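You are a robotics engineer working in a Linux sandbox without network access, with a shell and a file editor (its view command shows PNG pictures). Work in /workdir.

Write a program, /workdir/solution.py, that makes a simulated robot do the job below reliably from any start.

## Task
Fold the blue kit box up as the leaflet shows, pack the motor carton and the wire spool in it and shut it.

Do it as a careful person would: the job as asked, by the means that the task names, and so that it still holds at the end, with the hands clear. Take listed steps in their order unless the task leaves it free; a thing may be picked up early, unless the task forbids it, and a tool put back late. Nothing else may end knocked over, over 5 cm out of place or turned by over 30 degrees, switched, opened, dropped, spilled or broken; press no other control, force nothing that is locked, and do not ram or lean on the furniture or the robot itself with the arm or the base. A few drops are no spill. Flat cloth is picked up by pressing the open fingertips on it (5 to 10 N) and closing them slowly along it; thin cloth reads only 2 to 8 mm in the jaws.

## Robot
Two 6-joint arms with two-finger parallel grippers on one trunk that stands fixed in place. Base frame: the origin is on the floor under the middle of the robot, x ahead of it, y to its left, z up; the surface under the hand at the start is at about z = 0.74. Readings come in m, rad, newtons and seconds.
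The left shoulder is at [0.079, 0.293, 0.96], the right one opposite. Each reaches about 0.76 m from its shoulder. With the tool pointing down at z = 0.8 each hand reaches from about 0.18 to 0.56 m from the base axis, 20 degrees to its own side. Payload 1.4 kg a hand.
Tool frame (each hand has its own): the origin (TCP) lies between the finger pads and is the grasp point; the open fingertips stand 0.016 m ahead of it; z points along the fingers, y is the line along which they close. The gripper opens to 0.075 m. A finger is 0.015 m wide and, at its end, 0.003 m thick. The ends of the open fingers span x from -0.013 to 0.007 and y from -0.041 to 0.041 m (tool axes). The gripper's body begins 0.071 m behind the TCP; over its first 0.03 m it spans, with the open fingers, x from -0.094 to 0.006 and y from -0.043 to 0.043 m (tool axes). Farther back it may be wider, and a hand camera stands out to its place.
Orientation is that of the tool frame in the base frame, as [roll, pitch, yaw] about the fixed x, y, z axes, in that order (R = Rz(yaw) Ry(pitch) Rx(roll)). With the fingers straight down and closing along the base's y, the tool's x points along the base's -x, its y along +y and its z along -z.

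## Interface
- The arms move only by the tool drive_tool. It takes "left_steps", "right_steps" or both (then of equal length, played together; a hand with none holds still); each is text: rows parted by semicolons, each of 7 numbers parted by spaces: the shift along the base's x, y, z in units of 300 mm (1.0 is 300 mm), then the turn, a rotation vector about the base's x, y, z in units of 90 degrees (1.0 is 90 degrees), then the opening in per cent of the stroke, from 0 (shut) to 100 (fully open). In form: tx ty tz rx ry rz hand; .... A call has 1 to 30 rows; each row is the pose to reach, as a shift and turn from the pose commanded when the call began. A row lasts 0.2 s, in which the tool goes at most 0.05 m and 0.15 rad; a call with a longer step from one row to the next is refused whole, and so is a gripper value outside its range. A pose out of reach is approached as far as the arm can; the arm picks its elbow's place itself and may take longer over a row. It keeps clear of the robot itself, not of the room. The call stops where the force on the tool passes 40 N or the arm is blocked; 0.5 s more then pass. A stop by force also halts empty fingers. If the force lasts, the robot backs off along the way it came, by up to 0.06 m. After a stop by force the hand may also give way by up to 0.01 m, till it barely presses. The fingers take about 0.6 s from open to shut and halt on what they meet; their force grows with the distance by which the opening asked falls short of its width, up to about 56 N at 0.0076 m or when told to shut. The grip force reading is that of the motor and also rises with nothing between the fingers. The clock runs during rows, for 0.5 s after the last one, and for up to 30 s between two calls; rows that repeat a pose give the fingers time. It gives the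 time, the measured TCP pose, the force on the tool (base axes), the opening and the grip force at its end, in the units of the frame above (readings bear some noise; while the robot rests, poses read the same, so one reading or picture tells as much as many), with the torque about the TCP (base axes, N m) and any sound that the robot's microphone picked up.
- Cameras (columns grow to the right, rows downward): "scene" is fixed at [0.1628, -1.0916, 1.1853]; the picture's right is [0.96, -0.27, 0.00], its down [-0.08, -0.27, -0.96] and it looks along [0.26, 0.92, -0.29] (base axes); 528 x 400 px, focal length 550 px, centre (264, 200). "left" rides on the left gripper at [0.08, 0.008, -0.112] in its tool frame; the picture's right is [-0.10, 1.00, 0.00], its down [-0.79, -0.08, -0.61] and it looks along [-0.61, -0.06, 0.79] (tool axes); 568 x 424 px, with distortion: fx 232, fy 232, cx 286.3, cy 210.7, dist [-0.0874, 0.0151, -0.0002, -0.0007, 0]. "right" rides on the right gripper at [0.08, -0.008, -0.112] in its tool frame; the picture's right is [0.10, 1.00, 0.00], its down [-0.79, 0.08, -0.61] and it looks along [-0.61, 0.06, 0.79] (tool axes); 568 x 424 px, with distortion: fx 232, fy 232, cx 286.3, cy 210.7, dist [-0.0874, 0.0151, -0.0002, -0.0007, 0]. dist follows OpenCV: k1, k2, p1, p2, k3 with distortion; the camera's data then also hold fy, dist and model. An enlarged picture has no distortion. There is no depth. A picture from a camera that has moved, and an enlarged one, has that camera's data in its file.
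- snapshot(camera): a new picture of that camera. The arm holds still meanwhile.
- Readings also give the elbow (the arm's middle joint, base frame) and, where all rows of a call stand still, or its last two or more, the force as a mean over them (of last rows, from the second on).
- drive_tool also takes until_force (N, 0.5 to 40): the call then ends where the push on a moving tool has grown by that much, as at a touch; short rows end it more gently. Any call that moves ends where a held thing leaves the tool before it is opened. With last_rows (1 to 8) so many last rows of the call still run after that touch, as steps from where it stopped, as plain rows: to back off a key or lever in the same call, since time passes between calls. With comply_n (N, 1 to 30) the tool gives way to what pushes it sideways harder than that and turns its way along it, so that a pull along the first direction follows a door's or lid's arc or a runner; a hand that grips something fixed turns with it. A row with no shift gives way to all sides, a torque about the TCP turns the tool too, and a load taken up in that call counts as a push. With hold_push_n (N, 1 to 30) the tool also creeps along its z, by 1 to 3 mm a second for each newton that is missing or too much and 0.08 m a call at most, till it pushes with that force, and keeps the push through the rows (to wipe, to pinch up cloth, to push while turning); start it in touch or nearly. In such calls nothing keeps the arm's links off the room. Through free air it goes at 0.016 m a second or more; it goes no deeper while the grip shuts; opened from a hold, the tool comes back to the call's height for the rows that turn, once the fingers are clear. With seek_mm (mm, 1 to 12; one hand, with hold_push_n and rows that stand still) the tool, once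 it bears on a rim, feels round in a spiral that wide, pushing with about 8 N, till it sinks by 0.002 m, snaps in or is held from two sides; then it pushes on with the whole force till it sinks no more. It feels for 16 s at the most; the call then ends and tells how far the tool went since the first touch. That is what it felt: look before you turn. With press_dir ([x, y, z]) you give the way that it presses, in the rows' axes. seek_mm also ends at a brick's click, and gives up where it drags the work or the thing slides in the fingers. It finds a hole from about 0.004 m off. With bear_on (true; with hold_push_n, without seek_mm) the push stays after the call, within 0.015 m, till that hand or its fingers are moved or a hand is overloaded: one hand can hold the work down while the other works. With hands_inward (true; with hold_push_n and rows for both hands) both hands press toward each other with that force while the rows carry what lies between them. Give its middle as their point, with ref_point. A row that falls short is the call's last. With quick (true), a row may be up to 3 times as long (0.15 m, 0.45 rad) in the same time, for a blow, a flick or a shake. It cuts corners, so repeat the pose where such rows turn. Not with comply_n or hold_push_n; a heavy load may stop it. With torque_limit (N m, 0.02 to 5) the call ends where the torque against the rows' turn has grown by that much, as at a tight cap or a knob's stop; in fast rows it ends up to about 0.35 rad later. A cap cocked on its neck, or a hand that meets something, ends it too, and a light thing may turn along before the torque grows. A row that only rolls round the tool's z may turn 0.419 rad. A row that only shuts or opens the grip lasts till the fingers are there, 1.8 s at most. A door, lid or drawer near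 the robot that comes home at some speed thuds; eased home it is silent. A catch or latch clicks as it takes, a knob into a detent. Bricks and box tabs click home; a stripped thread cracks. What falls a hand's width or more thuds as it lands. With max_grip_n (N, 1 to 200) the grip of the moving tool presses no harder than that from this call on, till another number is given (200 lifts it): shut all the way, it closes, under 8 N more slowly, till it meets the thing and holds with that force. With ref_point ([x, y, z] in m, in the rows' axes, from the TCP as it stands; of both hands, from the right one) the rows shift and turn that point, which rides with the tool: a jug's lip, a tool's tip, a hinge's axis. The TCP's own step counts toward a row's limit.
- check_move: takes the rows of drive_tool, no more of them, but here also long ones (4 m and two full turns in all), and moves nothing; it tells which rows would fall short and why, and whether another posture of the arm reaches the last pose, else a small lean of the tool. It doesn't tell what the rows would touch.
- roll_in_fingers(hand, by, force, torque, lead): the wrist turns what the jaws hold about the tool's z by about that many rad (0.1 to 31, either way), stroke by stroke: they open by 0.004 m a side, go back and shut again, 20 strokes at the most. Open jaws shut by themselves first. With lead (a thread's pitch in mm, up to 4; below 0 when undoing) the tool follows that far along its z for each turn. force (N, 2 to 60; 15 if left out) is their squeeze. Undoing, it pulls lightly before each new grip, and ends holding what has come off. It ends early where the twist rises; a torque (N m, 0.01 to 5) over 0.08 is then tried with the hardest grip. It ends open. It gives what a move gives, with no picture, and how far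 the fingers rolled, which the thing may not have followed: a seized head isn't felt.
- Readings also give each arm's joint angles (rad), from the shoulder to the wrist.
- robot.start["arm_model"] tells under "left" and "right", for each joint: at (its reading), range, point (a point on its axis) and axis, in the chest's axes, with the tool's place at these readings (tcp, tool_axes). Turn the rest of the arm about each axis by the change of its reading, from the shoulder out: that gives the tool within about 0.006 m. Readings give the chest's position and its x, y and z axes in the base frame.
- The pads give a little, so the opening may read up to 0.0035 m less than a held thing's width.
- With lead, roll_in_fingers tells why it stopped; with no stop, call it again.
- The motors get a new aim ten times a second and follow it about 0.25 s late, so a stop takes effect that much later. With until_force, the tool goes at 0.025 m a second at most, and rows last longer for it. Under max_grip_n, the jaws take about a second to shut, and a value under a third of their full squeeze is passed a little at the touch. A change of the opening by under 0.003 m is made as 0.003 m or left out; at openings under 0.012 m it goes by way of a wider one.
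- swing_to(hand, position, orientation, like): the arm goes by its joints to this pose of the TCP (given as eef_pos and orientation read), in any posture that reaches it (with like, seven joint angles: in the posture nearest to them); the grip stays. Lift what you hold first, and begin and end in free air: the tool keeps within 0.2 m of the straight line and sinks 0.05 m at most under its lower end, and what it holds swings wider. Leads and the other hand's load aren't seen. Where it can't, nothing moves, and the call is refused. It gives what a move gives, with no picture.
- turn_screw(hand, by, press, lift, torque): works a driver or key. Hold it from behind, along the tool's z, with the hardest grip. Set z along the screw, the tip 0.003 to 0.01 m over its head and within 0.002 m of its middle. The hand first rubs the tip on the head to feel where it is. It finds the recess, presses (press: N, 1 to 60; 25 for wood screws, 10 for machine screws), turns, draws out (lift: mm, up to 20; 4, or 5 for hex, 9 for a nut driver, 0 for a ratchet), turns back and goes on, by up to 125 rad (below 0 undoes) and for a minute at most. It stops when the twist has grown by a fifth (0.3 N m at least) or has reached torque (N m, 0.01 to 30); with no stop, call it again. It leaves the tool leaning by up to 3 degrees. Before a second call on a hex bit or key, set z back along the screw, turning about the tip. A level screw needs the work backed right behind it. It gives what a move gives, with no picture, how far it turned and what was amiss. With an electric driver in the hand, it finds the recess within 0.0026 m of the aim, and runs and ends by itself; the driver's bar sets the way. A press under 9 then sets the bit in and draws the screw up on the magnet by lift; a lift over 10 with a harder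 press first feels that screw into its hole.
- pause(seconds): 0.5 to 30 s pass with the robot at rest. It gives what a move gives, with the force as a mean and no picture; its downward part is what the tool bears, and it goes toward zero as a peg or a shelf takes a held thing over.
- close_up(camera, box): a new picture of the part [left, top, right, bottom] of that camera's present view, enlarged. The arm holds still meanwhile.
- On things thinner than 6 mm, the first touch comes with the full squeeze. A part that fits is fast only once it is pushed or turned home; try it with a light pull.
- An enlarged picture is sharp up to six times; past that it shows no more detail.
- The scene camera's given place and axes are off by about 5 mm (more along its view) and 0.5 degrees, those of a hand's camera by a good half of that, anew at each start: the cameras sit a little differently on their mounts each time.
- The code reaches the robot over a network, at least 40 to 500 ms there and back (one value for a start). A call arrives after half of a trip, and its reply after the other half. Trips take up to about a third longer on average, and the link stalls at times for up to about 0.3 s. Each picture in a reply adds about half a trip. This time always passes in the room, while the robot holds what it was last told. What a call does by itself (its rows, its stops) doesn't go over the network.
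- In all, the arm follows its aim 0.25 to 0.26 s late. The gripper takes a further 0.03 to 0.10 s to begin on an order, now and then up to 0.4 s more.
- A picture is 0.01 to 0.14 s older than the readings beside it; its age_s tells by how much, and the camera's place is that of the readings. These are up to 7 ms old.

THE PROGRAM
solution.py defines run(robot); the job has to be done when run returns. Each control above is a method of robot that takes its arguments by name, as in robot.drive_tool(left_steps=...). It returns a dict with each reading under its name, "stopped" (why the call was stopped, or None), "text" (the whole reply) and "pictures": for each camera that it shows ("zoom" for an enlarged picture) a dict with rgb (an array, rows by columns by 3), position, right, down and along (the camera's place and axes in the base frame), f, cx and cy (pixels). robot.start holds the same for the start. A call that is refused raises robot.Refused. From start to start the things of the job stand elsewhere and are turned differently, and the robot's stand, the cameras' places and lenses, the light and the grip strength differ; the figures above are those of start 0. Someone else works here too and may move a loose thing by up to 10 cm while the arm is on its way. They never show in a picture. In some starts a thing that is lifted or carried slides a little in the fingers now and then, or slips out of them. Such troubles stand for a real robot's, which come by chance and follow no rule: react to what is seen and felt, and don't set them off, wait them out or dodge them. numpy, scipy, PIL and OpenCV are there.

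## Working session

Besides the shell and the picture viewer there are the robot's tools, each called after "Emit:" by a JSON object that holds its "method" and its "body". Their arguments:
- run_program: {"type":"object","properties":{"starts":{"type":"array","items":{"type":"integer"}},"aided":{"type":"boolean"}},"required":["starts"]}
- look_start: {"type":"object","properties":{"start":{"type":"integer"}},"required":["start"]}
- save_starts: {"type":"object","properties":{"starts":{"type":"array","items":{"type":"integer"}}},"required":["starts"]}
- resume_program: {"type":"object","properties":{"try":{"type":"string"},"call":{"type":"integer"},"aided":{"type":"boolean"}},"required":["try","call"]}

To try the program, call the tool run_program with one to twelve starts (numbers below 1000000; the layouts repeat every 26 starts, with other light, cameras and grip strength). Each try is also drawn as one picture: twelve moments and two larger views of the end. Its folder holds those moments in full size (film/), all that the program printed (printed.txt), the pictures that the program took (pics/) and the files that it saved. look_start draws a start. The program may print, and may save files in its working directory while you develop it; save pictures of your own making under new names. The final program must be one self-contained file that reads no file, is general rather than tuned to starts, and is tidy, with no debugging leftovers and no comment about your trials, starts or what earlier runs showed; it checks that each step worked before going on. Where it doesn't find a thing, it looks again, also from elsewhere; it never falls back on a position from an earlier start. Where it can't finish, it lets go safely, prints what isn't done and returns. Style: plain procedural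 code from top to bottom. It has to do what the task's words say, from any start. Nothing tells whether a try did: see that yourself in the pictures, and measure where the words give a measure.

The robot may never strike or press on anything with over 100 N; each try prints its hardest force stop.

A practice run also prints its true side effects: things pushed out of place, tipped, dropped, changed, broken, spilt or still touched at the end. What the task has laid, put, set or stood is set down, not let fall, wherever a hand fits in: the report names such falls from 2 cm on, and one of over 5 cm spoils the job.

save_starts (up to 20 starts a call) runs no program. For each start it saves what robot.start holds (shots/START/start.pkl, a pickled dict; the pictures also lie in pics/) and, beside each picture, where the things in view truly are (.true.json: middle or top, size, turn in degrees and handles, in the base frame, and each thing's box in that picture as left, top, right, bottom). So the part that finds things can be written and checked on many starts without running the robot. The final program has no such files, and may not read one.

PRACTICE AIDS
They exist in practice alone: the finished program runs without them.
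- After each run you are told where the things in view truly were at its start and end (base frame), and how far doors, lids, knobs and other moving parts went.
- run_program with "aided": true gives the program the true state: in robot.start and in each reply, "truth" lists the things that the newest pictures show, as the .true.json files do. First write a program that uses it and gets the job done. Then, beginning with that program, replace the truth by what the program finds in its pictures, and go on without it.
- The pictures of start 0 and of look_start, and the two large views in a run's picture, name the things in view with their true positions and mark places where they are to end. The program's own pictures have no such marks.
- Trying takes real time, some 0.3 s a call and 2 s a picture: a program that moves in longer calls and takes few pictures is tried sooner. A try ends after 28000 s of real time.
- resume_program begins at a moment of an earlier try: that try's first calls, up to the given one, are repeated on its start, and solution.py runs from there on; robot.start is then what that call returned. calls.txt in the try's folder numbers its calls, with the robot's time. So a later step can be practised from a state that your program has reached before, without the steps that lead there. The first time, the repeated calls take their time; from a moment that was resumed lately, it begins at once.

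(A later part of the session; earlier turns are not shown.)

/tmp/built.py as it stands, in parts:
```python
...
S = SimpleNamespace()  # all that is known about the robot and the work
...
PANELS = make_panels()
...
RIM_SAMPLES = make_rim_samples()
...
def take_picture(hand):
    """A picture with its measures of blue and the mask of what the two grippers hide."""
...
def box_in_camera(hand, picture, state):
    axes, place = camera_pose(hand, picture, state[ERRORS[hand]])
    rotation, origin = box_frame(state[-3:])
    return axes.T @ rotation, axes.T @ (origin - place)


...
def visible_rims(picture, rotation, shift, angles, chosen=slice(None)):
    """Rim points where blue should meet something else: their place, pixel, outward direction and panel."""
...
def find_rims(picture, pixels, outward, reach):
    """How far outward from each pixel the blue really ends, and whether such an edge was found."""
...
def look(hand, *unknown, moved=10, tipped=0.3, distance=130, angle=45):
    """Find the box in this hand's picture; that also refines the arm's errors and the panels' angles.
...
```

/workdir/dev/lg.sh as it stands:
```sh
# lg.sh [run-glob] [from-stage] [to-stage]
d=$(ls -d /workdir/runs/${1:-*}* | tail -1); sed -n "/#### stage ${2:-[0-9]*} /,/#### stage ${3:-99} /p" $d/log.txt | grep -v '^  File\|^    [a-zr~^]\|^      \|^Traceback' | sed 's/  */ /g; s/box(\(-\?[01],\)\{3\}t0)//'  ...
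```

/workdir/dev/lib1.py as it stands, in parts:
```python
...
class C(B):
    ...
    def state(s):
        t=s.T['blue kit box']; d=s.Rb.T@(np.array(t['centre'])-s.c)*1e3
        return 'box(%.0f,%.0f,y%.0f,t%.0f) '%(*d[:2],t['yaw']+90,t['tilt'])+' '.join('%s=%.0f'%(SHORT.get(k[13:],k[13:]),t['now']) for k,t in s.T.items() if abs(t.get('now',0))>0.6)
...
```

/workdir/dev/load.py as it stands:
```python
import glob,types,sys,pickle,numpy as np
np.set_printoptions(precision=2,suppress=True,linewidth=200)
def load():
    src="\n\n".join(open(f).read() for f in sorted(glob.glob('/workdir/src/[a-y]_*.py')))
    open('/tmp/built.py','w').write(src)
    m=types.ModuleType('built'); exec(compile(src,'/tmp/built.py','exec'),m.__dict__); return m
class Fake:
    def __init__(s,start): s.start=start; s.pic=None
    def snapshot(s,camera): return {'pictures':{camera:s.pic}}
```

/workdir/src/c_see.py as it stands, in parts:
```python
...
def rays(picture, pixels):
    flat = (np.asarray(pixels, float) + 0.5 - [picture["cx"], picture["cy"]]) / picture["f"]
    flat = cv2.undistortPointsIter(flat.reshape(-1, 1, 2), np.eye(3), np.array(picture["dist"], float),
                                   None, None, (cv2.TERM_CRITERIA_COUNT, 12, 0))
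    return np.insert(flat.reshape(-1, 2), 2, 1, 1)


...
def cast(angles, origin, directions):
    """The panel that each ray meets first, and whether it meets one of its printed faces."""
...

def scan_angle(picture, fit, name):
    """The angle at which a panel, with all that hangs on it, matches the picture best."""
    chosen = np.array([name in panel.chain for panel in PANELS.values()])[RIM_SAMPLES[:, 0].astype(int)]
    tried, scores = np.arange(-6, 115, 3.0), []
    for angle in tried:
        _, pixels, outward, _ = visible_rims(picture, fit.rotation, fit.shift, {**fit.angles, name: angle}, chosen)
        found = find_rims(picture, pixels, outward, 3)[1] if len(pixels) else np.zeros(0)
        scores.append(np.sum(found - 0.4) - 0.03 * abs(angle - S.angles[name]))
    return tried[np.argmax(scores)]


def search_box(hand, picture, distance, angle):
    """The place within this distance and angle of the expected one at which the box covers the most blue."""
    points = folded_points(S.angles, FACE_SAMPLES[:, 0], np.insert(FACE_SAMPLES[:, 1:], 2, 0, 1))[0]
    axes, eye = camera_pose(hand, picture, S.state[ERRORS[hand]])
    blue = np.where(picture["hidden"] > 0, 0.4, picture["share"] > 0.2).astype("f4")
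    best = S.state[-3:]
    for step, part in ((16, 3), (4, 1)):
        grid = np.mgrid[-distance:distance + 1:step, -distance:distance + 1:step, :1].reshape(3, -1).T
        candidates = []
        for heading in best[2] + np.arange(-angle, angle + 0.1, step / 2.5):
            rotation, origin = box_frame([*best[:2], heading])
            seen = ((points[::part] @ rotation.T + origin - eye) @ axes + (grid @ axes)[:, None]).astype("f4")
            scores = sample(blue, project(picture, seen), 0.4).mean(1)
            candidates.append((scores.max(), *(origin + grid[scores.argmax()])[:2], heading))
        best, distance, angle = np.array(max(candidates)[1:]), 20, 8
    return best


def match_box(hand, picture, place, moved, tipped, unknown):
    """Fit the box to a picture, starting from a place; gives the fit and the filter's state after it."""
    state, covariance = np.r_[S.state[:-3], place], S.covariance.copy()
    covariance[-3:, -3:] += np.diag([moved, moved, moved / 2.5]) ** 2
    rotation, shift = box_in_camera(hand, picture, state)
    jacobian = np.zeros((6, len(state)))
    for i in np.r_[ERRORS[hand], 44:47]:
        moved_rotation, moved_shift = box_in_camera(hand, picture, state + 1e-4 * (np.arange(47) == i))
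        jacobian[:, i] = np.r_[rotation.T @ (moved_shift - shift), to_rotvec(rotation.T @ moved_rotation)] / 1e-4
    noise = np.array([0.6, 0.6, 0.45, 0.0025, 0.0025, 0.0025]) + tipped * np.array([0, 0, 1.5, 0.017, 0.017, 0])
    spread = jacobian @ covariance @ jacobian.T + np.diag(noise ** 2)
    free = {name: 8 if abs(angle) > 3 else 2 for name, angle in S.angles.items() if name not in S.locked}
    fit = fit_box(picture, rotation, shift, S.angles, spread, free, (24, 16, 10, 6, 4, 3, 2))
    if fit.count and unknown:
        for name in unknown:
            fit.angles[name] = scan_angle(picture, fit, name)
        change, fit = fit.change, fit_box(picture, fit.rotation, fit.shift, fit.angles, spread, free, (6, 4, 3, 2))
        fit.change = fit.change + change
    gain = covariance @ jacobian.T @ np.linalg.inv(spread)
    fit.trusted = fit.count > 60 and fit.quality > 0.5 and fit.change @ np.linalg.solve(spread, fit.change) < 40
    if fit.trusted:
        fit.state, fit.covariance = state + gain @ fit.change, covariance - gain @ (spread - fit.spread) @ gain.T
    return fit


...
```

```bash
cd /workdir && sh dev/lg.sh 083_start0 13 14 | sed -n '/again 13/,$p' | tail -62 | head -44; for s in 1 3; do sh dev/lg.sh 083_start$s 13 14 | sed -n '/-70 -39 15/,$p' | head -24; done
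```

```text
 389 r -63 -39 22 > -61 -38 26 b3,-1,3 F-6,4,3 g34  feR=92 fr=91 top=40 in=85 feL=91 
 390 r -63 -39 22 > -60 -39 26 b3,-1,0 F-7,5,4 g34  
 391 r -65 -39 19 > -62 -38 24 b3,-1,0 F-4,1,4 g28  top=43 in=95 
 392 r -65 -39 19 > -62 -38 23 b3,-2,-3 F-8,6,6 g28  
 393 r -67 -39 18 > -63 -39 22 b3,-2,-3 F-4,-1,6 g24  top=45 in=102 
 394 r -67 -39 18 > -63 -39 21 b3,-2,-6 F-4,0,6 g24  
 ! 395 stopped in row 2 (right hand): the held thing left the tool; the commanded pose is now the measured one
 396 r -70 -39 15 > -71 -37 20 b3,-2,-6 F-1,-1,1 g16 box(-2,2,0,t0) feR=90 sR=87 top=51 in=112 feL=90 CUT 
 397 r -70 -39 15 > -68 -37 17 b3,-2,-9 F-8,5,6 g16 box(-2,2,0,t0) 
 ! 398 stopped in row 1 (right hand): the held thing left the tool; the commanded pose is now the measured one
 399 r -72 -39 14 > -76 -35 18 b3,-2,-9 F-2,0,0 g11 box(-5,5,0,t0) top=54 in=120 CUT 
 400 r -72 -39 14 > -73 -35 15 b3,-4,-12 F-3,-4,9 g12 box(-5,5,0,t0) 
 401 r jaws 0 > 8.4 box(-5,5,0,t0) top=58 in=122
 402 r -75 -35 15 > -76 -35 15 F-1,-2,4 g8 box(-5,5,0,t0) 
 403 l 59 1 85 > 63 7 74 F1,3,-1 g0 box(-5,5,0,t0) 
 404 l 10 120 120 > 15 122 111 F-2,-1,1 g0 box(-5,5,0,t0) 
LOOK 405 l 164/0.71 ok [403.3 1.7 88.3] err [ 3.9 -0.1 0.4] cpu0.1
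 407 l travel -58 90 85 > -58 90 86 box(-0,4,-0,t0) sL=88 
 408 l -58 90 86 > -58 90 87 F-0,1,0 g0 box(-0,4,-0,t0) 
 409 l -71 70 56 > -70 73 57 F2,1,1 g0 box(-0,4,-0,t0) 
 410 l -71 70 56 > -71 70 57 b-1,-3,-1 F1,1,0 g0 box(-0,4,-0,t0) 
 411 l -71 70 50 > -70 73 49 b-1,-3,-1 F1,1,5 g0 box(-0,4,-0,t0) 
 412 l -71 70 50 > -69 75 46 b-1,-3,-1 F-0,0,16 g0 box(-0,4,-0,t0) 
 413 l -71 70 50 > -66 79 42 b-1,-3,-1 F-1,1,24 g0 box(-0,4,-0,t0) 
 414 r -72 -35 15 > -72 -35 14 F-2,3,9 g8 box(1,4,-0,t0) top=59 in=120 
 415 l -71 70 50 > -65 80 37 b-1,-3,-1 F-2,-0,26 g0 box(1,4,-0,t0) 
 416 r -72 -35 15 > -72 -35 14 F-1,-1,10 g8 box(1,4,-0,t0) 
 417 l -71 70 50 > -65 81 36 b-1,-3,-1 F-2,2,29 g0 box(1,4,-0,t0) 
 418 r -72 -35 15 > -72 -35 14 F-0,-2,10 g8 box(1,4,-0,t0) 
 419 l -71 70 50 > -65 82 36 b-1,-3,-1 F-0,1,32 g0 box(1,4,-0,t0) 
 420 r -72 -35 15 > -72 -35 13 F1,-2,13 g8 box(1,4,-0,t0) 
 421 r -72 -35 15 > -71 -35 15 F-4,6,4 g8 box(1,4,-0,t0) 
 422 l -58 90 85 > -59 88 83 F-2,-1,0 g0 box(1,4,-0,t0) 
 423 l travel 10 120 120 > 9 122 118 box(1,4,-0,t0) 
 424 l 10 120 120 > 11 120 118 F-0,-0,-0 g0 box(1,4,-0,t0) 
LOOK 425 l 142/0.65 139/0.63 ok [399.5 0.9 89.4] err [ 0.1 -1.8 1.6] top 57/60 cpu0.3
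 426 l travel -58 90 85 > -56 89 85 box(2,0,-2,t0) 
 427 l -56 89 85 > -57 89 86 F-1,-1,0 g0 box(2,0,-2,t0) 
 428 l -71 70 56 > -71 72 58 F-1,-0,-1 g0 box(2,0,-2,t0) 
 429 l -71 70 56 > -70 69 55 b-0,-2,-1 F1,1,0 g0 box(2,0,-2,t0) 
 430 l -71 70 50 > -69 72 49 b-0,-2,-1 F2,1,5 g0 box(2,0,-2,t0) 
 431 l -71 70 50 > -68 74 46 b-0,-2,-1 F-0,-1,16 g0 box(2,0,-2,t0) 
 432 l -71 70 50 > -65 77 42 b-0,-2,-1 F1,0,24 g0 box(2,0,-2,t0) 
 433 r -71 -37 15 > -71 -38 14 F1,-2,9 g8 box(2,0,-2,t0) 
 329 r -70 -39 15 > -72 -37 17 b-0,-1,-12 F-1,-1,-1 g18 box(-5,3,0,t0) sR=87 top=37 in=124 CUT 
 330 r -72 -39 14 > -72 -37 14 b-0,-1,-13 F-9,4,7 g14 box(-5,3,0,t0) top=45 
 331 r jaws 0 > 8.2 box(-5,2,0,t0) top=57 in=122
 332 r -74 -37 13 > -75 -36 14 F-1,0,5 g10 box(-5,2,0,t0) in=120 
 333 l 58 -0 85 > 62 3 76 F1,-0,-3 g0 box(-5,2,0,t0) 
 334 l 10 120 120 > 14 121 112 F-1,-1,0 g0 box(-5,2,0,t0) 
LOOK 335 l 191/0.86 ok [404.8 -19.4 88. ] err [ 5.3 0.8 -0. ] cpu0.2
 337 l travel -58 90 85 > -58 90 87 box(-0,5,0,t0) top=58 
 338 l -58 90 87 > -59 91 87 F-1,0,-0 g0 box(-0,5,0,t0) 
 339 l -71 70 56 > -72 74 57 F4,1,1 g0 box(-0,5,0,t0) 
 340 l -71 70 56 > -70 69 57 b1,-3,-1 F2,1,1 g0 box(-0,5,0,t0) GAP -2
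 341 l -71 70 56 > -70 69 56 b0,-3,-2 F2,0,1 g0 box(-0,5,0,t0) GAP -2
 342 l -71 70 50 > -69 72 48 b0,-3,-2 F4,3,5 g0 box(-0,5,0,t0) 
 343 l -71 70 50 > -68 73 46 b0,-3,-2 F0,0,15 g0 box(-0,5,0,t0) top=60 in=119 
 ! 344 heard: click, click
 344 l -71 70 50 > -64 76 40 b0,-3,-2 F1,2,24 g0 box(-0,6,0,t0) sR=89 top=80 in=101 sL=89 
 345 r -70 -34 14 > -71 -34 13 F-3,6,4 g9 box(-0,6,0,t0) 
 346 l -58 90 85 > -59 87 83 F-0,-1,-1 g0 box(-0,5,0,t0) 
 347 l travel 10 120 120 > 8 122 119 box(-0,5,0,t0) 
 348 l travel 317 86 150 > 316 87 150 box(-0,5,0,t0) 
 349 r -70 -34 13 > -70 -34 14 F-1,1,1 g9 box(1,5,0,t0) 
 350 r jaws 40 > 40.3 box(1,5,0,t0) top=78
 351 r -70 -36 98 > -66 -37 92 F-1,1,-1 g40 box(1,5,0,t0) 
#### stage 14 fold the left back ear in call 351 time 618.4 real 325
```

```bash
cd /workdir && sh dev/lg.sh 083_start3 13 14 | tail -26; sh dev/lg.sh 083_start1 13 14 | sed -n '/-63 -39 42/,$p' | head -16
```

```text
 327 r -67 -39 18 > -65 -38 19 b-0,-0,-11 F-8,3,8 g25 box(-2,2,0,t0) top=16 
 ! 328 stopped in row 2 (right hand): the held thing left the tool; the commanded pose is now the measured one
 329 r -70 -39 15 > -72 -37 17 b-0,-1,-12 F-1,-1,-1 g18 box(-5,3,0,t0) sR=87 top=37 in=124 CUT 
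 330 r -72 -39 14 > -72 -37 14 b-0,-1,-13 F-9,4,7 g14 box(-5,3,0,t0) top=45 
 331 r jaws 0 > 8.2 box(-5,2,0,t0) top=57 in=122
 332 r -74 -37 13 > -75 -36 14 F-1,0,5 g10 box(-5,2,0,t0) in=120 
 333 l 58 -0 85 > 62 3 76 F1,-0,-3 g0 box(-5,2,0,t0) 
 334 l 10 120 120 > 14 121 112 F-1,-1,0 g0 box(-5,2,0,t0) 
LOOK 335 l 191/0.86 ok [404.8 -19.4 88. ] err [ 5.3 0.8 -0. ] cpu0.2
 337 l travel -58 90 85 > -58 90 87 box(-0,5,0,t0) top=58 
 338 l -58 90 87 > -59 91 87 F-1,0,-0 g0 box(-0,5,0,t0) 
 339 l -71 70 56 > -72 74 57 F4,1,1 g0 box(-0,5,0,t0) 
 340 l -71 70 56 > -70 69 57 b1,-3,-1 F2,1,1 g0 box(-0,5,0,t0) GAP -2
 341 l -71 70 56 > -70 69 56 b0,-3,-2 F2,0,1 g0 box(-0,5,0,t0) GAP -2
 342 l -71 70 50 > -69 72 48 b0,-3,-2 F4,3,5 g0 box(-0,5,0,t0) 
 343 l -71 70 50 > -68 73 46 b0,-3,-2 F0,0,15 g0 box(-0,5,0,t0) top=60 in=119 
 ! 344 heard: click, click
 344 l -71 70 50 > -64 76 40 b0,-3,-2 F1,2,24 g0 box(-0,6,0,t0) sR=89 top=80 in=101 sL=89 
 345 r -70 -34 14 > -71 -34 13 F-3,6,4 g9 box(-0,6,0,t0) 
 346 l -58 90 85 > -59 87 83 F-0,-1,-1 g0 box(-0,5,0,t0) 
 347 l travel 10 120 120 > 8 122 119 box(-0,5,0,t0) 
 348 l travel 317 86 150 > 316 87 150 box(-0,5,0,t0) 
 349 r -70 -34 13 > -70 -34 14 F-1,1,1 g9 box(1,5,0,t0) 
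 350 r jaws 40 > 40.3 box(1,5,0,t0) top=78
 351 r -70 -36 98 > -66 -37 92 F-1,1,-1 g40 box(1,5,0,t0) 
#### stage 14 fold the left back ear in call 351 time 618.4 real 325
```

```bash
cd /workdir && sed -i 's|^d=.*tail -1); |d=/workdir/runs/$1; [ -n "$1" -a -d $d ] \|\| d=$(ls -d /workdir/runs/${1:-*}* \| tail -1); |' dev/lg.sh && cat dev/lg.sh && sh dev/lg.sh 083_start1 13 14 | sed -n '/-70 -39 15/,$p' | head -30; sh dev/lg.sh 083_start1 17 18;  sh dev/lg.sh 083_start1 24
```

```text
# lg.sh [run-glob] [from-stage] [to-stage]
d=/workdir/runs/$1; [ -n "$1" -a -d $d ] || d=$(ls -d /workdir/runs/${1:-*}* | tail -1); sed -n "/#### stage ${2:-[0-9]*} /,/#### stage ${3:-99} /p" $d/log.txt | grep -v '^  File\|^    [a-zr~^]\|^      \|^Traceback' | sed 's/  */ /g; s/box(\(-\?[01],\)\{3\}t0)//' | cut -c1-170
 303 r -70 -39 15 > -66 -40 17 b2,0,-13 F-6,3,9 g18  top=30 in=128 
 304 r -72 -39 14 > -67 -40 16 b2,0,-15 F-6,2,7 g13  top=44 in=125 
 305 r jaws 0 > 8.3  top=56 in=123
 306 r -70 -40 15 > -72 -41 16 F0,1,3 g10  in=120 
 307 l 56 4 85 > 56 7 81 F0,-1,-3 g0  
 308 l 10 120 120 > 9 119 119 F-0,-1,-1 g0  
LOOK 309 l 185/0.79 ok [410.1 -16.7 88.4] err [ 4.2 -0.4 -0.4] cpu0.2
 310 l travel -58 90 85 > -58 91 85 box(0,4,0,t0) 
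 311 l -58 91 85 > -58 90 86 F-1,0,-1 g0 box(0,4,0,t0) 
 312 l -71 70 56 > -71 72 57 F4,3,1 g0 box(0,4,0,t0) 
 313 l -71 70 56 > -71 69 57 b-0,-2,-1 F-2,-0,0 g0 box(0,4,0,t0) GAP -1
 314 l -71 70 50 > -69 72 49 b-0,-2,-1 F-0,0,6 g0 box(0,4,0,t0) 
 315 l -71 70 50 > -69 74 47 b-0,-2,-1 F-0,-0,16 g0 box(0,4,0,t0) top=60 
 ! 316 heard: click, click
 316 l -71 70 50 > -65 78 41 b-0,-2,-1 F0,-0,23 g0 box(0,4,0,t0) sL=89 top=81 in=100 sR=89 
 317 r -73 -35 16 > -74 -36 15 F-1,1,2 g9 box(0,4,0,t0) 
 318 l -58 90 85 > -59 88 83 F-3,-1,-0 g0 box(0,4,0,t0) 
 319 l travel 10 120 120 > 8 122 120 box(0,4,0,t0) 
 320 l travel 314 89 150 > 316 90 151 box(0,4,0,t0) 
 321 r -74 -36 15 > -73 -35 16 F2,-5,-1 g9 box(0,4,0,t0) 
 322 r jaws 40 > 40.3 box(0,4,0,t0) top=79
 323 r -73 -36 100 > -73 -34 95 F-2,5,-1 g40 box(0,4,0,t0) 
#### stage 14 fold the left back ear in call 323 time 651.0 real 328
#### stage 17 fold the left wing call 385 time 785.1 real 414
 386 l travel 239 107 159 > 238 106 160  REACH -0.12 
 387 l 185 107 107 > 187 104 105 F-0,3,0 g46  
 388 l 185 107 107 > 183 109 107 b-2,3,2 F-1,-0,-2 g46  
 389 l 185 107 107 > 185 110 106 b0,1,2 F-1,-0,1 g46  
 390 l jaws 0 > 2.2  wL=14 lid=4
 392 l 177 62 115 > 176 61 118 b0,1,2 F-0,1,-0 g2 box(2,-0,1,t1) wL=146 lid=2 flap=-17 
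 393 l 169 84 124 > 169 84 125 b0,1,2 F-1,-2,-0 g2 box(2,-1,1,t0) wL=87 flap=-6 
 394 l 169 84 125 > 169 83 125 F-1,0,-0 g2 box(2,-1,1,t0) 
 395 l jaws 24 > 24.1 box(2,-1,1,t0) wL=85
 396 l 219 84 174 > 220 86 171 F-2,1,-2 g24 box(2,-1,1,t0) 
 397 l travel 197 45 196 > 198 45 196 box(2,-1,1,t0) 
LOOK 398 l 241/0.79 ok [435.2 -54. 102.8] err [-1.7 -0.7 -1.1] wL 84/85 lid -1/3 cpu0.3
#### stage 18 fold the right wing call 398 time 819.0 real 440
#### stage 24 shut the lid call 501 time 1018.1 real 561
 502 r travel -67 84 106 > -68 84 106  
LOOK 503 r 265/0.77 ok [429.2 -53.3 103.1] err [-0.7 -0.1 -0.7] top 80/74 in 99/105 bk 13/13 flap 85/80 cpu0.5
 504 r travel -100 10 86 > -98 9 88  
 505 r -93 10 14 > -98 7 16 F0,0,1 g0  
 506 r -85 10 6 > -88 8 9 F0,-0,0 g0  
 507 r -85 10 6 > -85 10 6 b3,2,-2 F0,2,1 g0  
 508 l travel 342 10 151 > 342 10 152  
 509 l 247 10 21 > 249 9 20 F1,-1,-1 g0  
 510 l 79 10 132 > 84 11 133 F2,1,2 g0 box(-5,-1,1,t0) bk=78 lid=11 
 511 l -4 10 84 > 10 7 101 F7,1,5 g0 box(-12,-3,-0,t0) bk=91 lid=43 
 stop finger [-89.3 9.8 4.4]
 512 r -115 10 70 > -112 12 69 b3,2,-2 F4,6,0 g0 box(-19,-6,2,t0) beR=93 
 513 l 5 10 81 > 4 5 100 F0,-2,7 g0 box(-20,-6,2,t0) wL=83 
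 514 l 5 10 81 > 3 6 98 b0,-0,-16 F1,-3,12 g0 box(-20,-6,2,t0) 
 515 l 5 10 81 > 3 6 97 b1,-0,-30 F4,1,15 g0 box(-20,-6,2,t0) wL=80 beR=96 
 516 l 5 10 81 > 3 6 97 b1,0,-30 F3,0,12 g0 box(-20,-6,2,t0) beL=98 wL=77 
 517 r -60 10 118 > -64 12 109 b3,2,-2 F-4,-3,-1 g0 box(-20,-7,2,t0) sL=88 wL=74 beR=98 
 518 r -60 10 118 > -65 12 111 b6,0,6 F-5,-5,-2 g0 box(-20,-7,2,t0) flap=76 
 519 r -60 10 118 > -65 12 112 b11,-1,12 F-5,3,-2 g0 box(-20,-7,2,t0) flap=74 
 520 r -60 10 118 > -65 12 113 b16,-3,17 F-6,2,-4 g0 box(-20,-7,2,t0) 
 521 r -56 10 111 > -64 11 111 b20,-5,22 F-6,4,-4 g0 box(-20,-7,2,t0) flap=77 
 522 r -56 10 111 > -62 11 109 b23,-5,19 F-8,-5,-4 g0 box(-20,-7,2,t0) beL=97 beR=96 flap=82 
 523 r -56 10 111 > -60 11 106 b24,-4,17 F-5,7,-4 g0 box(-20,-7,2,t0) flap=87 
 524 r -56 10 111 > -61 11 106 b23,-4,18 F-6,2,-4 g0 box(-20,-7,2,t0) 
 525 r -51 10 108 > -56 10 102 b23,-4,19 F-6,2,-4 g0 box(-20,-7,2,t0) beR=94 flap=97 
 526 r -51 10 108 > -56 10 102 b22,-3,20 F-7,0,-4 g0 box(-20,-7,2,t0) 
 527 r -51 10 108 > -56 10 102 b22,-3,20 F-6,0,-4 g0 box(-20,-7,2,t0) 
 528 r -51 10 108 > -56 10 102 b22,-3,21 F-6,-2,-4 g0 box(-20,-7,2,t0) 
 529 l 8 10 87 > 2 5 97 b1,-0,-30 F4,0,10 g0 box(-20,-7,2,t0) flap=100 
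 529 r -54 10 99 > -55 10 100 b22,-2,21 F-4,-0,-3 g0 box(-20,-7,2,t0) 
 530 l 8 10 87 > 2 5 96 b1,-0,-39 F5,-0,16 g0 box(-20,-7,2,t0) 
 530 r -54 10 99 > -56 10 100 b22,-3,20 F-5,-0,-3 g0 box(-20,-7,2,t0) 
 531 l 8 10 86 > 2 5 96 b1,-0,-45 F6,0,15 g0 box(-20,-7,2,t0) flap=107 
 531 r -55 10 98 > -53 10 97 b23,-3,19 F-3,0,-3 g0 box(-20,-7,2,t0) 
 532 l 8 10 86 > 2 5 96 b1,-0,-45 F4,-1,16 g0 box(-20,-7,2,t0) 
 532 r -55 10 97 > -53 10 97 b22,-3,20 F-3,1,-2 g0 box(-20,-7,2,t0) 
 533 l 8 10 86 > 2 5 96 b1,-0,-45 F5,1,16 g0 box(-20,-7,2,t0) 
 533 r -55 10 97 > -53 10 97 b21,-3,20 F-3,3,-3 g0 box(-20,-7,2,t0) 
 534 l 8 10 86 > 2 5 96 b1,-0,-45 F6,-0,16 g0 box(-20,-7,2,t0) 
 534 r -55 10 97 > -53 11 97 b20,-3,20 F-2,4,-6 g0 box(-20,-7,2,t0) 
 535 l 8 10 86 > 2 5 96 b1,-0,-45 F4,-0,16 g0 box(-20,-7,2,t0) 
 535 r -55 10 97 > -53 11 97 b19,-4,20 F-2,7,-3 g0 box(-20,-7,2,t0) 
 536 l 8 10 86 > 2 5 96 b0,-0,-45 F6,2,15 g0 box(-20,-7,2,t0) flap=104 
 536 r -55 10 97 > -54 10 98 b18,-4,20 F-2,3,-2 g0 box(-20,-7,2,t0) 
 537 l 8 10 86 > 1 5 96 b0,-0,-45 F5,1,16 g0 box(-21,-7,2,t0) flap=103 
 537 r -55 10 97 > -55 10 98 b17,-4,19 F-1,7,-1 g0 box(-21,-7,2,t0) 
 538 r -110 10 158 > -108 10 160 F2,8,-1 g0 box(-21,-8,2,t0) flap=80 
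 539 l -3 10 49 > -30 -5 90 b0,-0,-45 F10,2,24 g0 box(-56,-17,1,t0) beL=100 wL=72 beR=99 
 540 l -4 10 44 > -29 -4 91 F5,1,17 g0 box(-56,-17,1,t0) 
 541 l -29 -4 101 > -28 -2 101 F2,2,-0 g0 box(-61,-15,2,t0) beL=96 beR=91 lid=37 
 542 l travel 375 16 150 > 375 15 150 box(-61,-17,1,t0) lid=23 
 543 r travel -67 84 106 > -69 83 105 box(-61,-17,1,t0) bk=48 beR=88 
LOOK 544 r 36/0.17? 33/0.20? FAILED [431. -61.4 103.1] err [-30.8 55.9 -0.7] top 80/74 in 99/105 bk 90/48 wL 84/72 lid 92/23 flap 87/80 cpu0.8
 545 r travel -117 95 104 > -117 95 102 box(-61,-17,1,t0) 
LOOK 546 r 36/0.12? 160/0.42? FAILED [431. -61.4 103.1] err [-30.8 55.9 -0.7] top 80/74 in 99/105 bk 90/48 wL 84/72 lid 92/23 flap 87/80 cpu1.2
 547 r travel -42 105 164 > -44 107 163 box(-61,-17,1,t0) 
LOOK 548 r 49/0.20? 18/0.09? FAILED [431. -61.4 103.1] err [-30.8 55.9 -0.7] top 80/74 in 99/105 bk 90/48 wL 84/72 lid 92/23 wR 90/85 flap 87/80 cpu1.2
<run_path>.Unfinished: the box is not to be seen

#### end 24 call 548 time 1103.9 real 620
```

```bash
cd /workdir && sh dev/lg.sh 083_start3 14 18 | grep -v "travel" | head -120
```

```text
#### stage 14 fold the left back ear in call 351 time 618.4 real 325
LOOK 354 r 324/0.76 ok [401.2 -16.9 88.2] err [1.6 1.3 0.1] beL -10/-10 cpu0.3
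 356 r -62 10 52 > -63 6 53 F0,2,1 g0 box(-1,2,-0,t0) 
 357 r -62 10 52 > -63 11 50 b1,3,-1 F-1,-1,-0 g0 box(-1,2,-0,t0) 
 358 r -62 10 44 > -65 13 43 b1,3,-1 F-1,1,14 g0 box(-1,2,-0,t0) 
LOOK 360 l 276/0.71 ok [399. -17.8 87.9] err [-0.6 -0.5 -0.1] beR -11/-8 cpu0.2
 362 l 109 93 22 > 108 93 23 F2,-0,1 g52  
 363 l jaws 0 > 2.2 box(2,6,4,t0) beL=24
 365 l 39 75 22 > 34 81 23 F-2,0,2 g2 box(2,6,4,t0) sL=91 beL=165 
 366 l 71 51 21 > 67 55 22 F-4,-3,2 g2 box(2,6,4,t0) beL=99 
 367 l 67 55 22 > 67 55 22 F-2,-1,-1 g2 box(2,6,4,t0) 
 368 l jaws 24 > 24.0 box(2,6,4,t0) beL=96
 369 l 67 54 92 > 68 55 89 F1,1,-1 g24 box(2,6,4,t0) 
LOOK 371 l 316/0.75 ok [394.3 -14.8 92.2] err [0.7 0.5 0.2] beR -16/-8 beL 94/96 cpu0.4
 372 r -65 11 100 > -64 14 98 F1,-2,-1 g0  
#### stage 15 fold the right back ear in call 372 time 658.8 real 351
LOOK 375 r 370/0.86 ok [394.1 -13.4 92.3] err [0.6 1.8 0.2] beL 105/96 cpu0.3
 377 r -62 10 52 > -61 9 54 F-0,1,1 g0 box(-2,1,-0,t0) 
 378 r -62 10 44 > -66 11 43 F-0,3,15 g0 box(-2,1,-0,t0) 
LOOK 380 l 327/0.77 ok [394.3 -14.2 92.2] err [0.8 1.1 0.2] beR -12/-8 cpu0.2
 382 l 114 -95 22 > 112 -96 26 F2,5,0 g45  
 383 l 114 -95 22 > 113 -95 21 b1,0,-4 F-1,-0,0 g45  
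 384 l jaws 0 > 2.2  beR=1
 386 l 35 -74 22 > 40 -59 18 b1,0,-4 F1,2,1 g2 box(-7,2,7,t0) beR=146 
 387 l 71 -46 21 > 73 -40 19 b1,0,-4 F4,8,2 g2 box(-5,-0,5,t0) beR=89 
 388 l 73 -40 19 > 73 -41 20 F-3,-5,-0 g2 box(-5,-1,5,t0) 
 389 l jaws 24 > 24.0 box(-5,-1,5,t0) beR=85
 390 l 72 -41 89 > 73 -39 84 F2,3,-2 g24 box(-5,-1,5,t0) 
LOOK 392 l 313/0.77 ok [394.8 -19.6 97.2] err [-0.8 -0.3 0.2] beR 84/85 cpu0.3
 393 r -61 10 100 > -60 12 98 F1,-2,-3 g0  
#### stage 16 fold the back wall up call 393 time 701.7 real 381
LOOK 396 r 312/0.87 ok [395.8 -19.1 97.4] err [1.2 0.2 0.4] beL 102/96 cpu0.2
 398 r -73 10 15 > -74 11 17 F-0,-1,1 g40  
 399 r jaws 0 > 8.6  in=102
 400 r -73 10 18 > -73 11 17 F-0,0,0 g9  
 401 r -114 -27 18 > -112 -26 18 F-1,4,-0 g9 box(-38,-29,6,t0) 
 402 r -73 10 1 > -71 10 17 F-0,1,6 g9 box(2,0,0,t0) 
LOOK 404 l 289/0.81 ok [429.4 -52.7 103.1] err [-0.2 0.6 0.1] in 99/102 bk 1/-0 beL 93/96 cpu0.6
 405 r -78 10 13 > -78 8 17 F-0,-1,-0 g9 box(-4,-1,-0,t15) 
 407 l 247 10 21 > 249 10 21 F2,-1,-1 g0 box(-4,-1,-0,t15) 
 408 r -73 10 1 > -74 8 16 F-2,1,8 g9 box(-1,-2,-1,t2) lid=8 
 410 l 53 10 109 > 58 10 112 F1,1,0 g0 box(-2,-2,-1,t1) bk=91 lid=14 
 411 l 213 10 223 > 212 13 219 F1,3,-2 g0 box(-2,-2,-1,t1) bk=42 lid=2 
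LOOK 413 l 136/0.80 ok [432.6 -55.3 102.3] err [ 1. -1.1 0.2] in 99/103 beL 92/96 cpu0.4
#### stage 17 fold the left wing call 413 time 738.8 real 409
 415 l 163 107 126 > 163 108 127 F2,3,-0 g46 box(1,1,-0,t1) 
 416 l jaws 0 > 0.0 box(1,1,-0,t1) 
 417 l 162 108 137 > 164 111 135 F0,-0,-1 g0 box(1,1,-0,t1) 
 419 r -71 9 16 > -71 10 17 F0,-3,-1 g9  
 420 r jaws 34 > 33.6  top=76
 421 r -72 10 86 > -72 12 82 F0,0,-1 g34  
 422 r -72 12 92 > -72 12 88 F-0,1,-1 g34  
#### again 17 call 423
 425 l 163 107 126 > 164 106 128 F-0,0,2 g46  
 426 l 163 107 126 > 163 107 125 b-1,1,-2 F2,2,0 g46  
 427 l jaws 0 > 0.0  
 428 l 163 107 134 > 165 108 132 F-0,-0,-0 g0  
 430 r -216 152 157 > -215 154 153 F-0,1,-1 g0  
#### again 17 call 430
<run_path>.Unfinished: dev limit

#### end 17 call 430 time 780.1 real 427
```

```bash
cd /workdir && cat dev/off.py | head -60; ls runs/083_start3/pics | tail -8
```

```text
import pickle
exec(open('/workdir/dev/lib0.py').read()); exec(open('/workdir/dev/kin.py').read()); exec(open('/workdir/dev/vis.py').read()); exec(open('/workdir/dev/lib1.py').read())
st=pickle.load(open('/workdir/shots/14/start.pkl','rb'))
AR={h:Arm(st,h) for h in ('left','right')}
def margin(h,tip,R,q=None):
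    A=AR[h]; q,e=A.ik(np.array(tip)-R@TIP,R,q); m=np.minimum(q-A.rng[:,0],A.rng[:,1]-q)
    return (m.min() if e<1e-3 else -e*10),q
443_left.json
443_left.png
447_right.json
447_right.png
456_left.json
456_left.png
465_left.json
465_left.png
```

```bash
cd /workdir && cat > dev/lk.py <<'E'
# lk.py run call [call...]  replays looks offline and draws the fit to /tmp/m.png
import sys; sys.path.insert(0,'/workdir/dev')
from load import *
import json,cv2,os
from PIL import Image
def looks(run):
    d='/workdir/runs/'+run
    calls=[int(l.split()[0]) for l in open(d+'/calls.txt') if 'snapshot' in l]
    pics=sorted(p for p in glob.glob(d+'/pics/*.png') if ('left' in p or 'right' in p) and not os.path.basename(p).startswith('000'))
    pic=dict(zip(calls[::-1],pics[::-1])); f=open(d+'/looks.pkl','rb')
    while True:
        try: keep,p,A=pickle.load(f)
        except EOFError: return
        keep,h,unknown,o,n=pickle.loads(keep); yield n,keep,h,unknown,o,p,A,pic[n]
def setup(m,keep,path):
    j=json.load(open(path[:-3]+'json')); j=j.get('camera',j) if isinstance(j.get('camera'),dict) else j; j['rgb']=np.array(Image.open(path).convert('RGB'))
    vars(m.S).update(keep); m.S.robot=Fake(None); m.S.robot.pic=j; return j
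def draw(m,h,j):
    pic=m.take_picture(h); R,t=m.box_in_camera(h,pic,m.S.state); im=cv2.resize(((j['rgb']/255.)**0.7*255).astype('u1'),None,fx=1.5,fy=1.5)
    _,px,out,_=m.visible_rims(pic,R,t,m.S.angles); off,found=m.find_rims(pic,px,out,3)
    for p,f in zip(px,found): cv2.circle(im,tuple(np.round((p+0.5)*1.5-0.5).astype(int).tolist()),1,(0,255,0) if f else (255,0,0),-1)
    return im
if __name__=='__main__':
    m=load(); ims=[]; want=[int(a) for a in sys.argv[2:]]
    for n,keep,h,unknown,o,p,A,path in looks(sys.argv[1]):
        if n in want:
            j=setup(m,keep,path); before=dict(m.S.angles); ok=m.look(h,*unknown,**o)
            print(n,ok,unknown,m.S.state[-3:],' '.join('%s %.0f>%.0f/%s'%(k,before[k],a,'%.0f'%A[k] if k in A else '?') for k,a in m.S.angles.items() if abs(a-A.get(k,before[k]))>2))
            ims.append(draw(m,h,j))
    while len(ims)>2 and len(ims)%2: ims.append(ims[0]*0)
    Image.fromarray(np.hstack(ims) if len(ims)<3 else np.vstack([np.hstack(ims[i:i+2]) for i in range(0,len(ims),2)])).save('/tmp/m.png')
E
python dev/lk.py 083_start3 413
```

```text
413 True ('back',) [432.58 -55.35 102.27] top 80>80/77 inner 99>99/103 back 42>54/? left back ear 93>92/96 right back ear 85>83/85
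```

View /tmp/m.png

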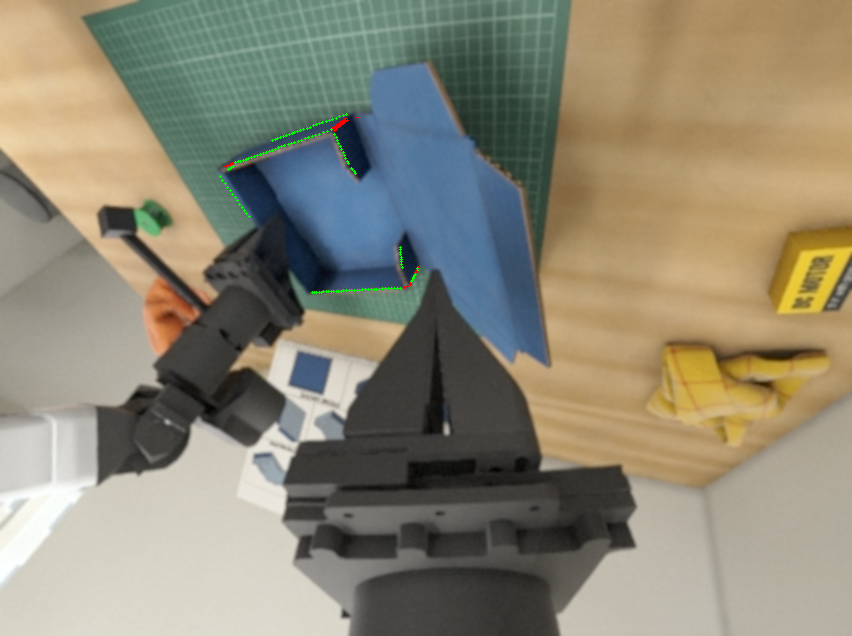

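```bash
cd /workdir && cat > dev/bench.py <<'E'
# bench.py run-globs...   replays all looks with unknown panels; prints those that fail or miss
import sys; sys.path.insert(0,'/workdir/dev')
from lk import *
import time
m=load(); N=bad=0; t0=time.process_time(); every='-a' in sys.argv
for run in sorted(os.path.basename(d) for g in sys.argv[1:] for d in glob.glob('/workdir/runs/'+g)):
    for n,keep,h,unknown,o,p,A,path in looks(run):
        if not (unknown or every) or 'locked' not in keep: continue
        setup(m,keep,path); ok=m.look(h,*unknown,**o); N+=1
        miss={k:'%.0f/%.0f'%(m.S.angles[k],a) for k,a in A.items() if abs(m.S.angles[k]-a)>(4 if k in unknown else 9)}
        miss.update({k:'%.0f/?'%m.S.angles[k] for k in unknown if k not in A})
        if miss or not ok: bad+=1; print(run,n,'lr'[h<0],'ok' if ok else 'FAILED',unknown,miss)
print(N,bad,'cpu %.2f'%((time.process_time()-t0)/N))
E
python dev/bench.py '083*' '08[02]*' '07[89]*'
python - <<'E'
s=open('src/c_see.py').read()
a=s.index('def scan_angle'); b=s.index('def search_box')
new='''def scan_angle(picture, fit, name):
    """The angle at which a panel, with all that hangs on it, best matches the rims and the blue of the picture."""
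    chosen = np.array([name in panel.chain for panel in PANELS.values()])[RIM_SAMPLES[:, 0].astype(int)]
    grid = 6 * np.argwhere(picture["hidden"][::6, ::6] == 0)
    blue, ways = picture["share"][tuple(grid.T)] > 0.2, rays(picture, grid[:, ::-1]) @ fit.rotation
    tried, scores = np.arange(-12, 115, 3.0), []
    for angle in tried:
        angles = {**fit.angles, name: angle}
        _, pixels, outward, _ = visible_rims(picture, fit.rotation, fit.shift, angles, chosen)
        found = find_rims(picture, pixels, outward, 3)[1] if len(pixels) else np.zeros(0)
        wrong = np.sum(blue != (cast(angles, -fit.rotation.T @ fit.shift, ways)[0] >= 0))
        scores.append(np.sum(found - 0.4) - 0.7 * wrong - 0.03 * abs(angle - S.angles[name]))
    return tried[np.argmax(scores)]


'''
s=s[:a]+new+s[b:]
s=s.replace("spread, free, (6, 4, 3, 2))","spread, free, (9, 6, 4, 3, 2))")
open('src/c_see.py','w').write(s)
E
python dev/bench.py '083*' '08[02]*' '07[89]*'
```

```text
078_start14 411 l ok ('right wing',) {'right wing': '85/?'}
079_start14 543 r ok ('lid',) {'lid': '90/52', 'back': '95/52'}
080_start14 552 r ok ('lid',) {'lid': '84/44', 'back': '98/51'}
083_start0 118 l ok ('left side', 'right side') {'left side': '6/-0'}
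083_start1 345 r ok ('right back ear',) {'right back ear': '-12/?'}
083_start1 363 l ok ('right back ear',) {'right back ear': '105/88'}
083_start1 385 l ok ('back',) {'back': '42/?'}
083_start1 410 l ok ('right wing',) {'right wing': '87/?'}
083_start1 423 l ok ('back', 'flap') {'back': '15/?'}
083_start1 544 r FAILED ('lid',) {'back': '90/48', 'left wing': '84/72', 'lid': '92/23'}
083_start1 546 r FAILED ('lid',) {'back': '90/48', 'left wing': '84/72', 'lid': '92/23'}
083_start1 548 r FAILED ('lid',) {'back': '90/48', 'left wing': '84/72', 'lid': '92/23'}
083_start3 375 r ok ('right back ear',) {'right back ear': '-10/?'}
083_start3 413 l ok ('back',) {'back': '54/?'}
87 14 cpu 0.55
078_start14 411 l ok ('right wing',) {'right wing': '85/?'}
078_start14 424 l ok ('back', 'flap') {'flap': '116/80'}
079_start14 543 r FAILED ('lid',) {'lid': '90/52', 'back': '89/52'}
080_start14 552 r FAILED ('lid',) {'lid': '90/44', 'back': '89/51'}
083_start0 118 l ok ('left side', 'right side') {'left side': '6/-0'}
083_start1 345 r ok ('right back ear',) {'right back ear': '-12/?'}
083_start1 363 l ok ('right back ear',) {'right back ear': '105/88'}
083_start1 385 l ok ('back',) {'back': '42/?'}
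083_start1 410 l ok ('right wing',) {'right wing': '87/?'}
083_start1 423 l ok ('back', 'flap') {'back': '14/?'}
083_start1 544 r FAILED ('lid',) {'back': '90/48', 'left wing': '84/72', 'lid': '92/23'}
083_start1 546 r ok ('lid',) {'back': '80/48', 'left wing': '84/72', 'lid': '-9/23'}
083_start1 548 r FAILED ('lid',) {'back': '90/48', 'left wing': '84/72', 'lid': '92/23'}
083_start2 140 l ok ('left side', 'right side') {'left side': '6/-0'}
083_start3 132 l ok ('left side', 'right side') {'left side': '4/-0'}
083_start3 375 r ok ('right back ear',) {'right back ear': '-10/?'}
083_start3 413 l ok ('back',) {'back': '43/?'}
87 17 cpu 1.59
```

```bash
cd /workdir && python dev/lk.py 078_start14 424 && cp /tmp/m.png /tmp/a.png && python dev/lk.py 083_start1 363 && python - <<'E'
from PIL import Image; import numpy as np
Image.fromarray(np.hstack([np.array(Image.open('/tmp/a.png')),np.array(Image.open('/tmp/m.png'))])).save('/tmp/m.png')
E
```

```text
424 True ('back', 'flap') [433.1  -57.39 102.68] inner 99>99/102 lid 6>8/2 flap 77>116/80 right back ear 88>86/89
363 True ('right back ear',) [399.53 -15.67  95.36] right back ear 94>105/88
```

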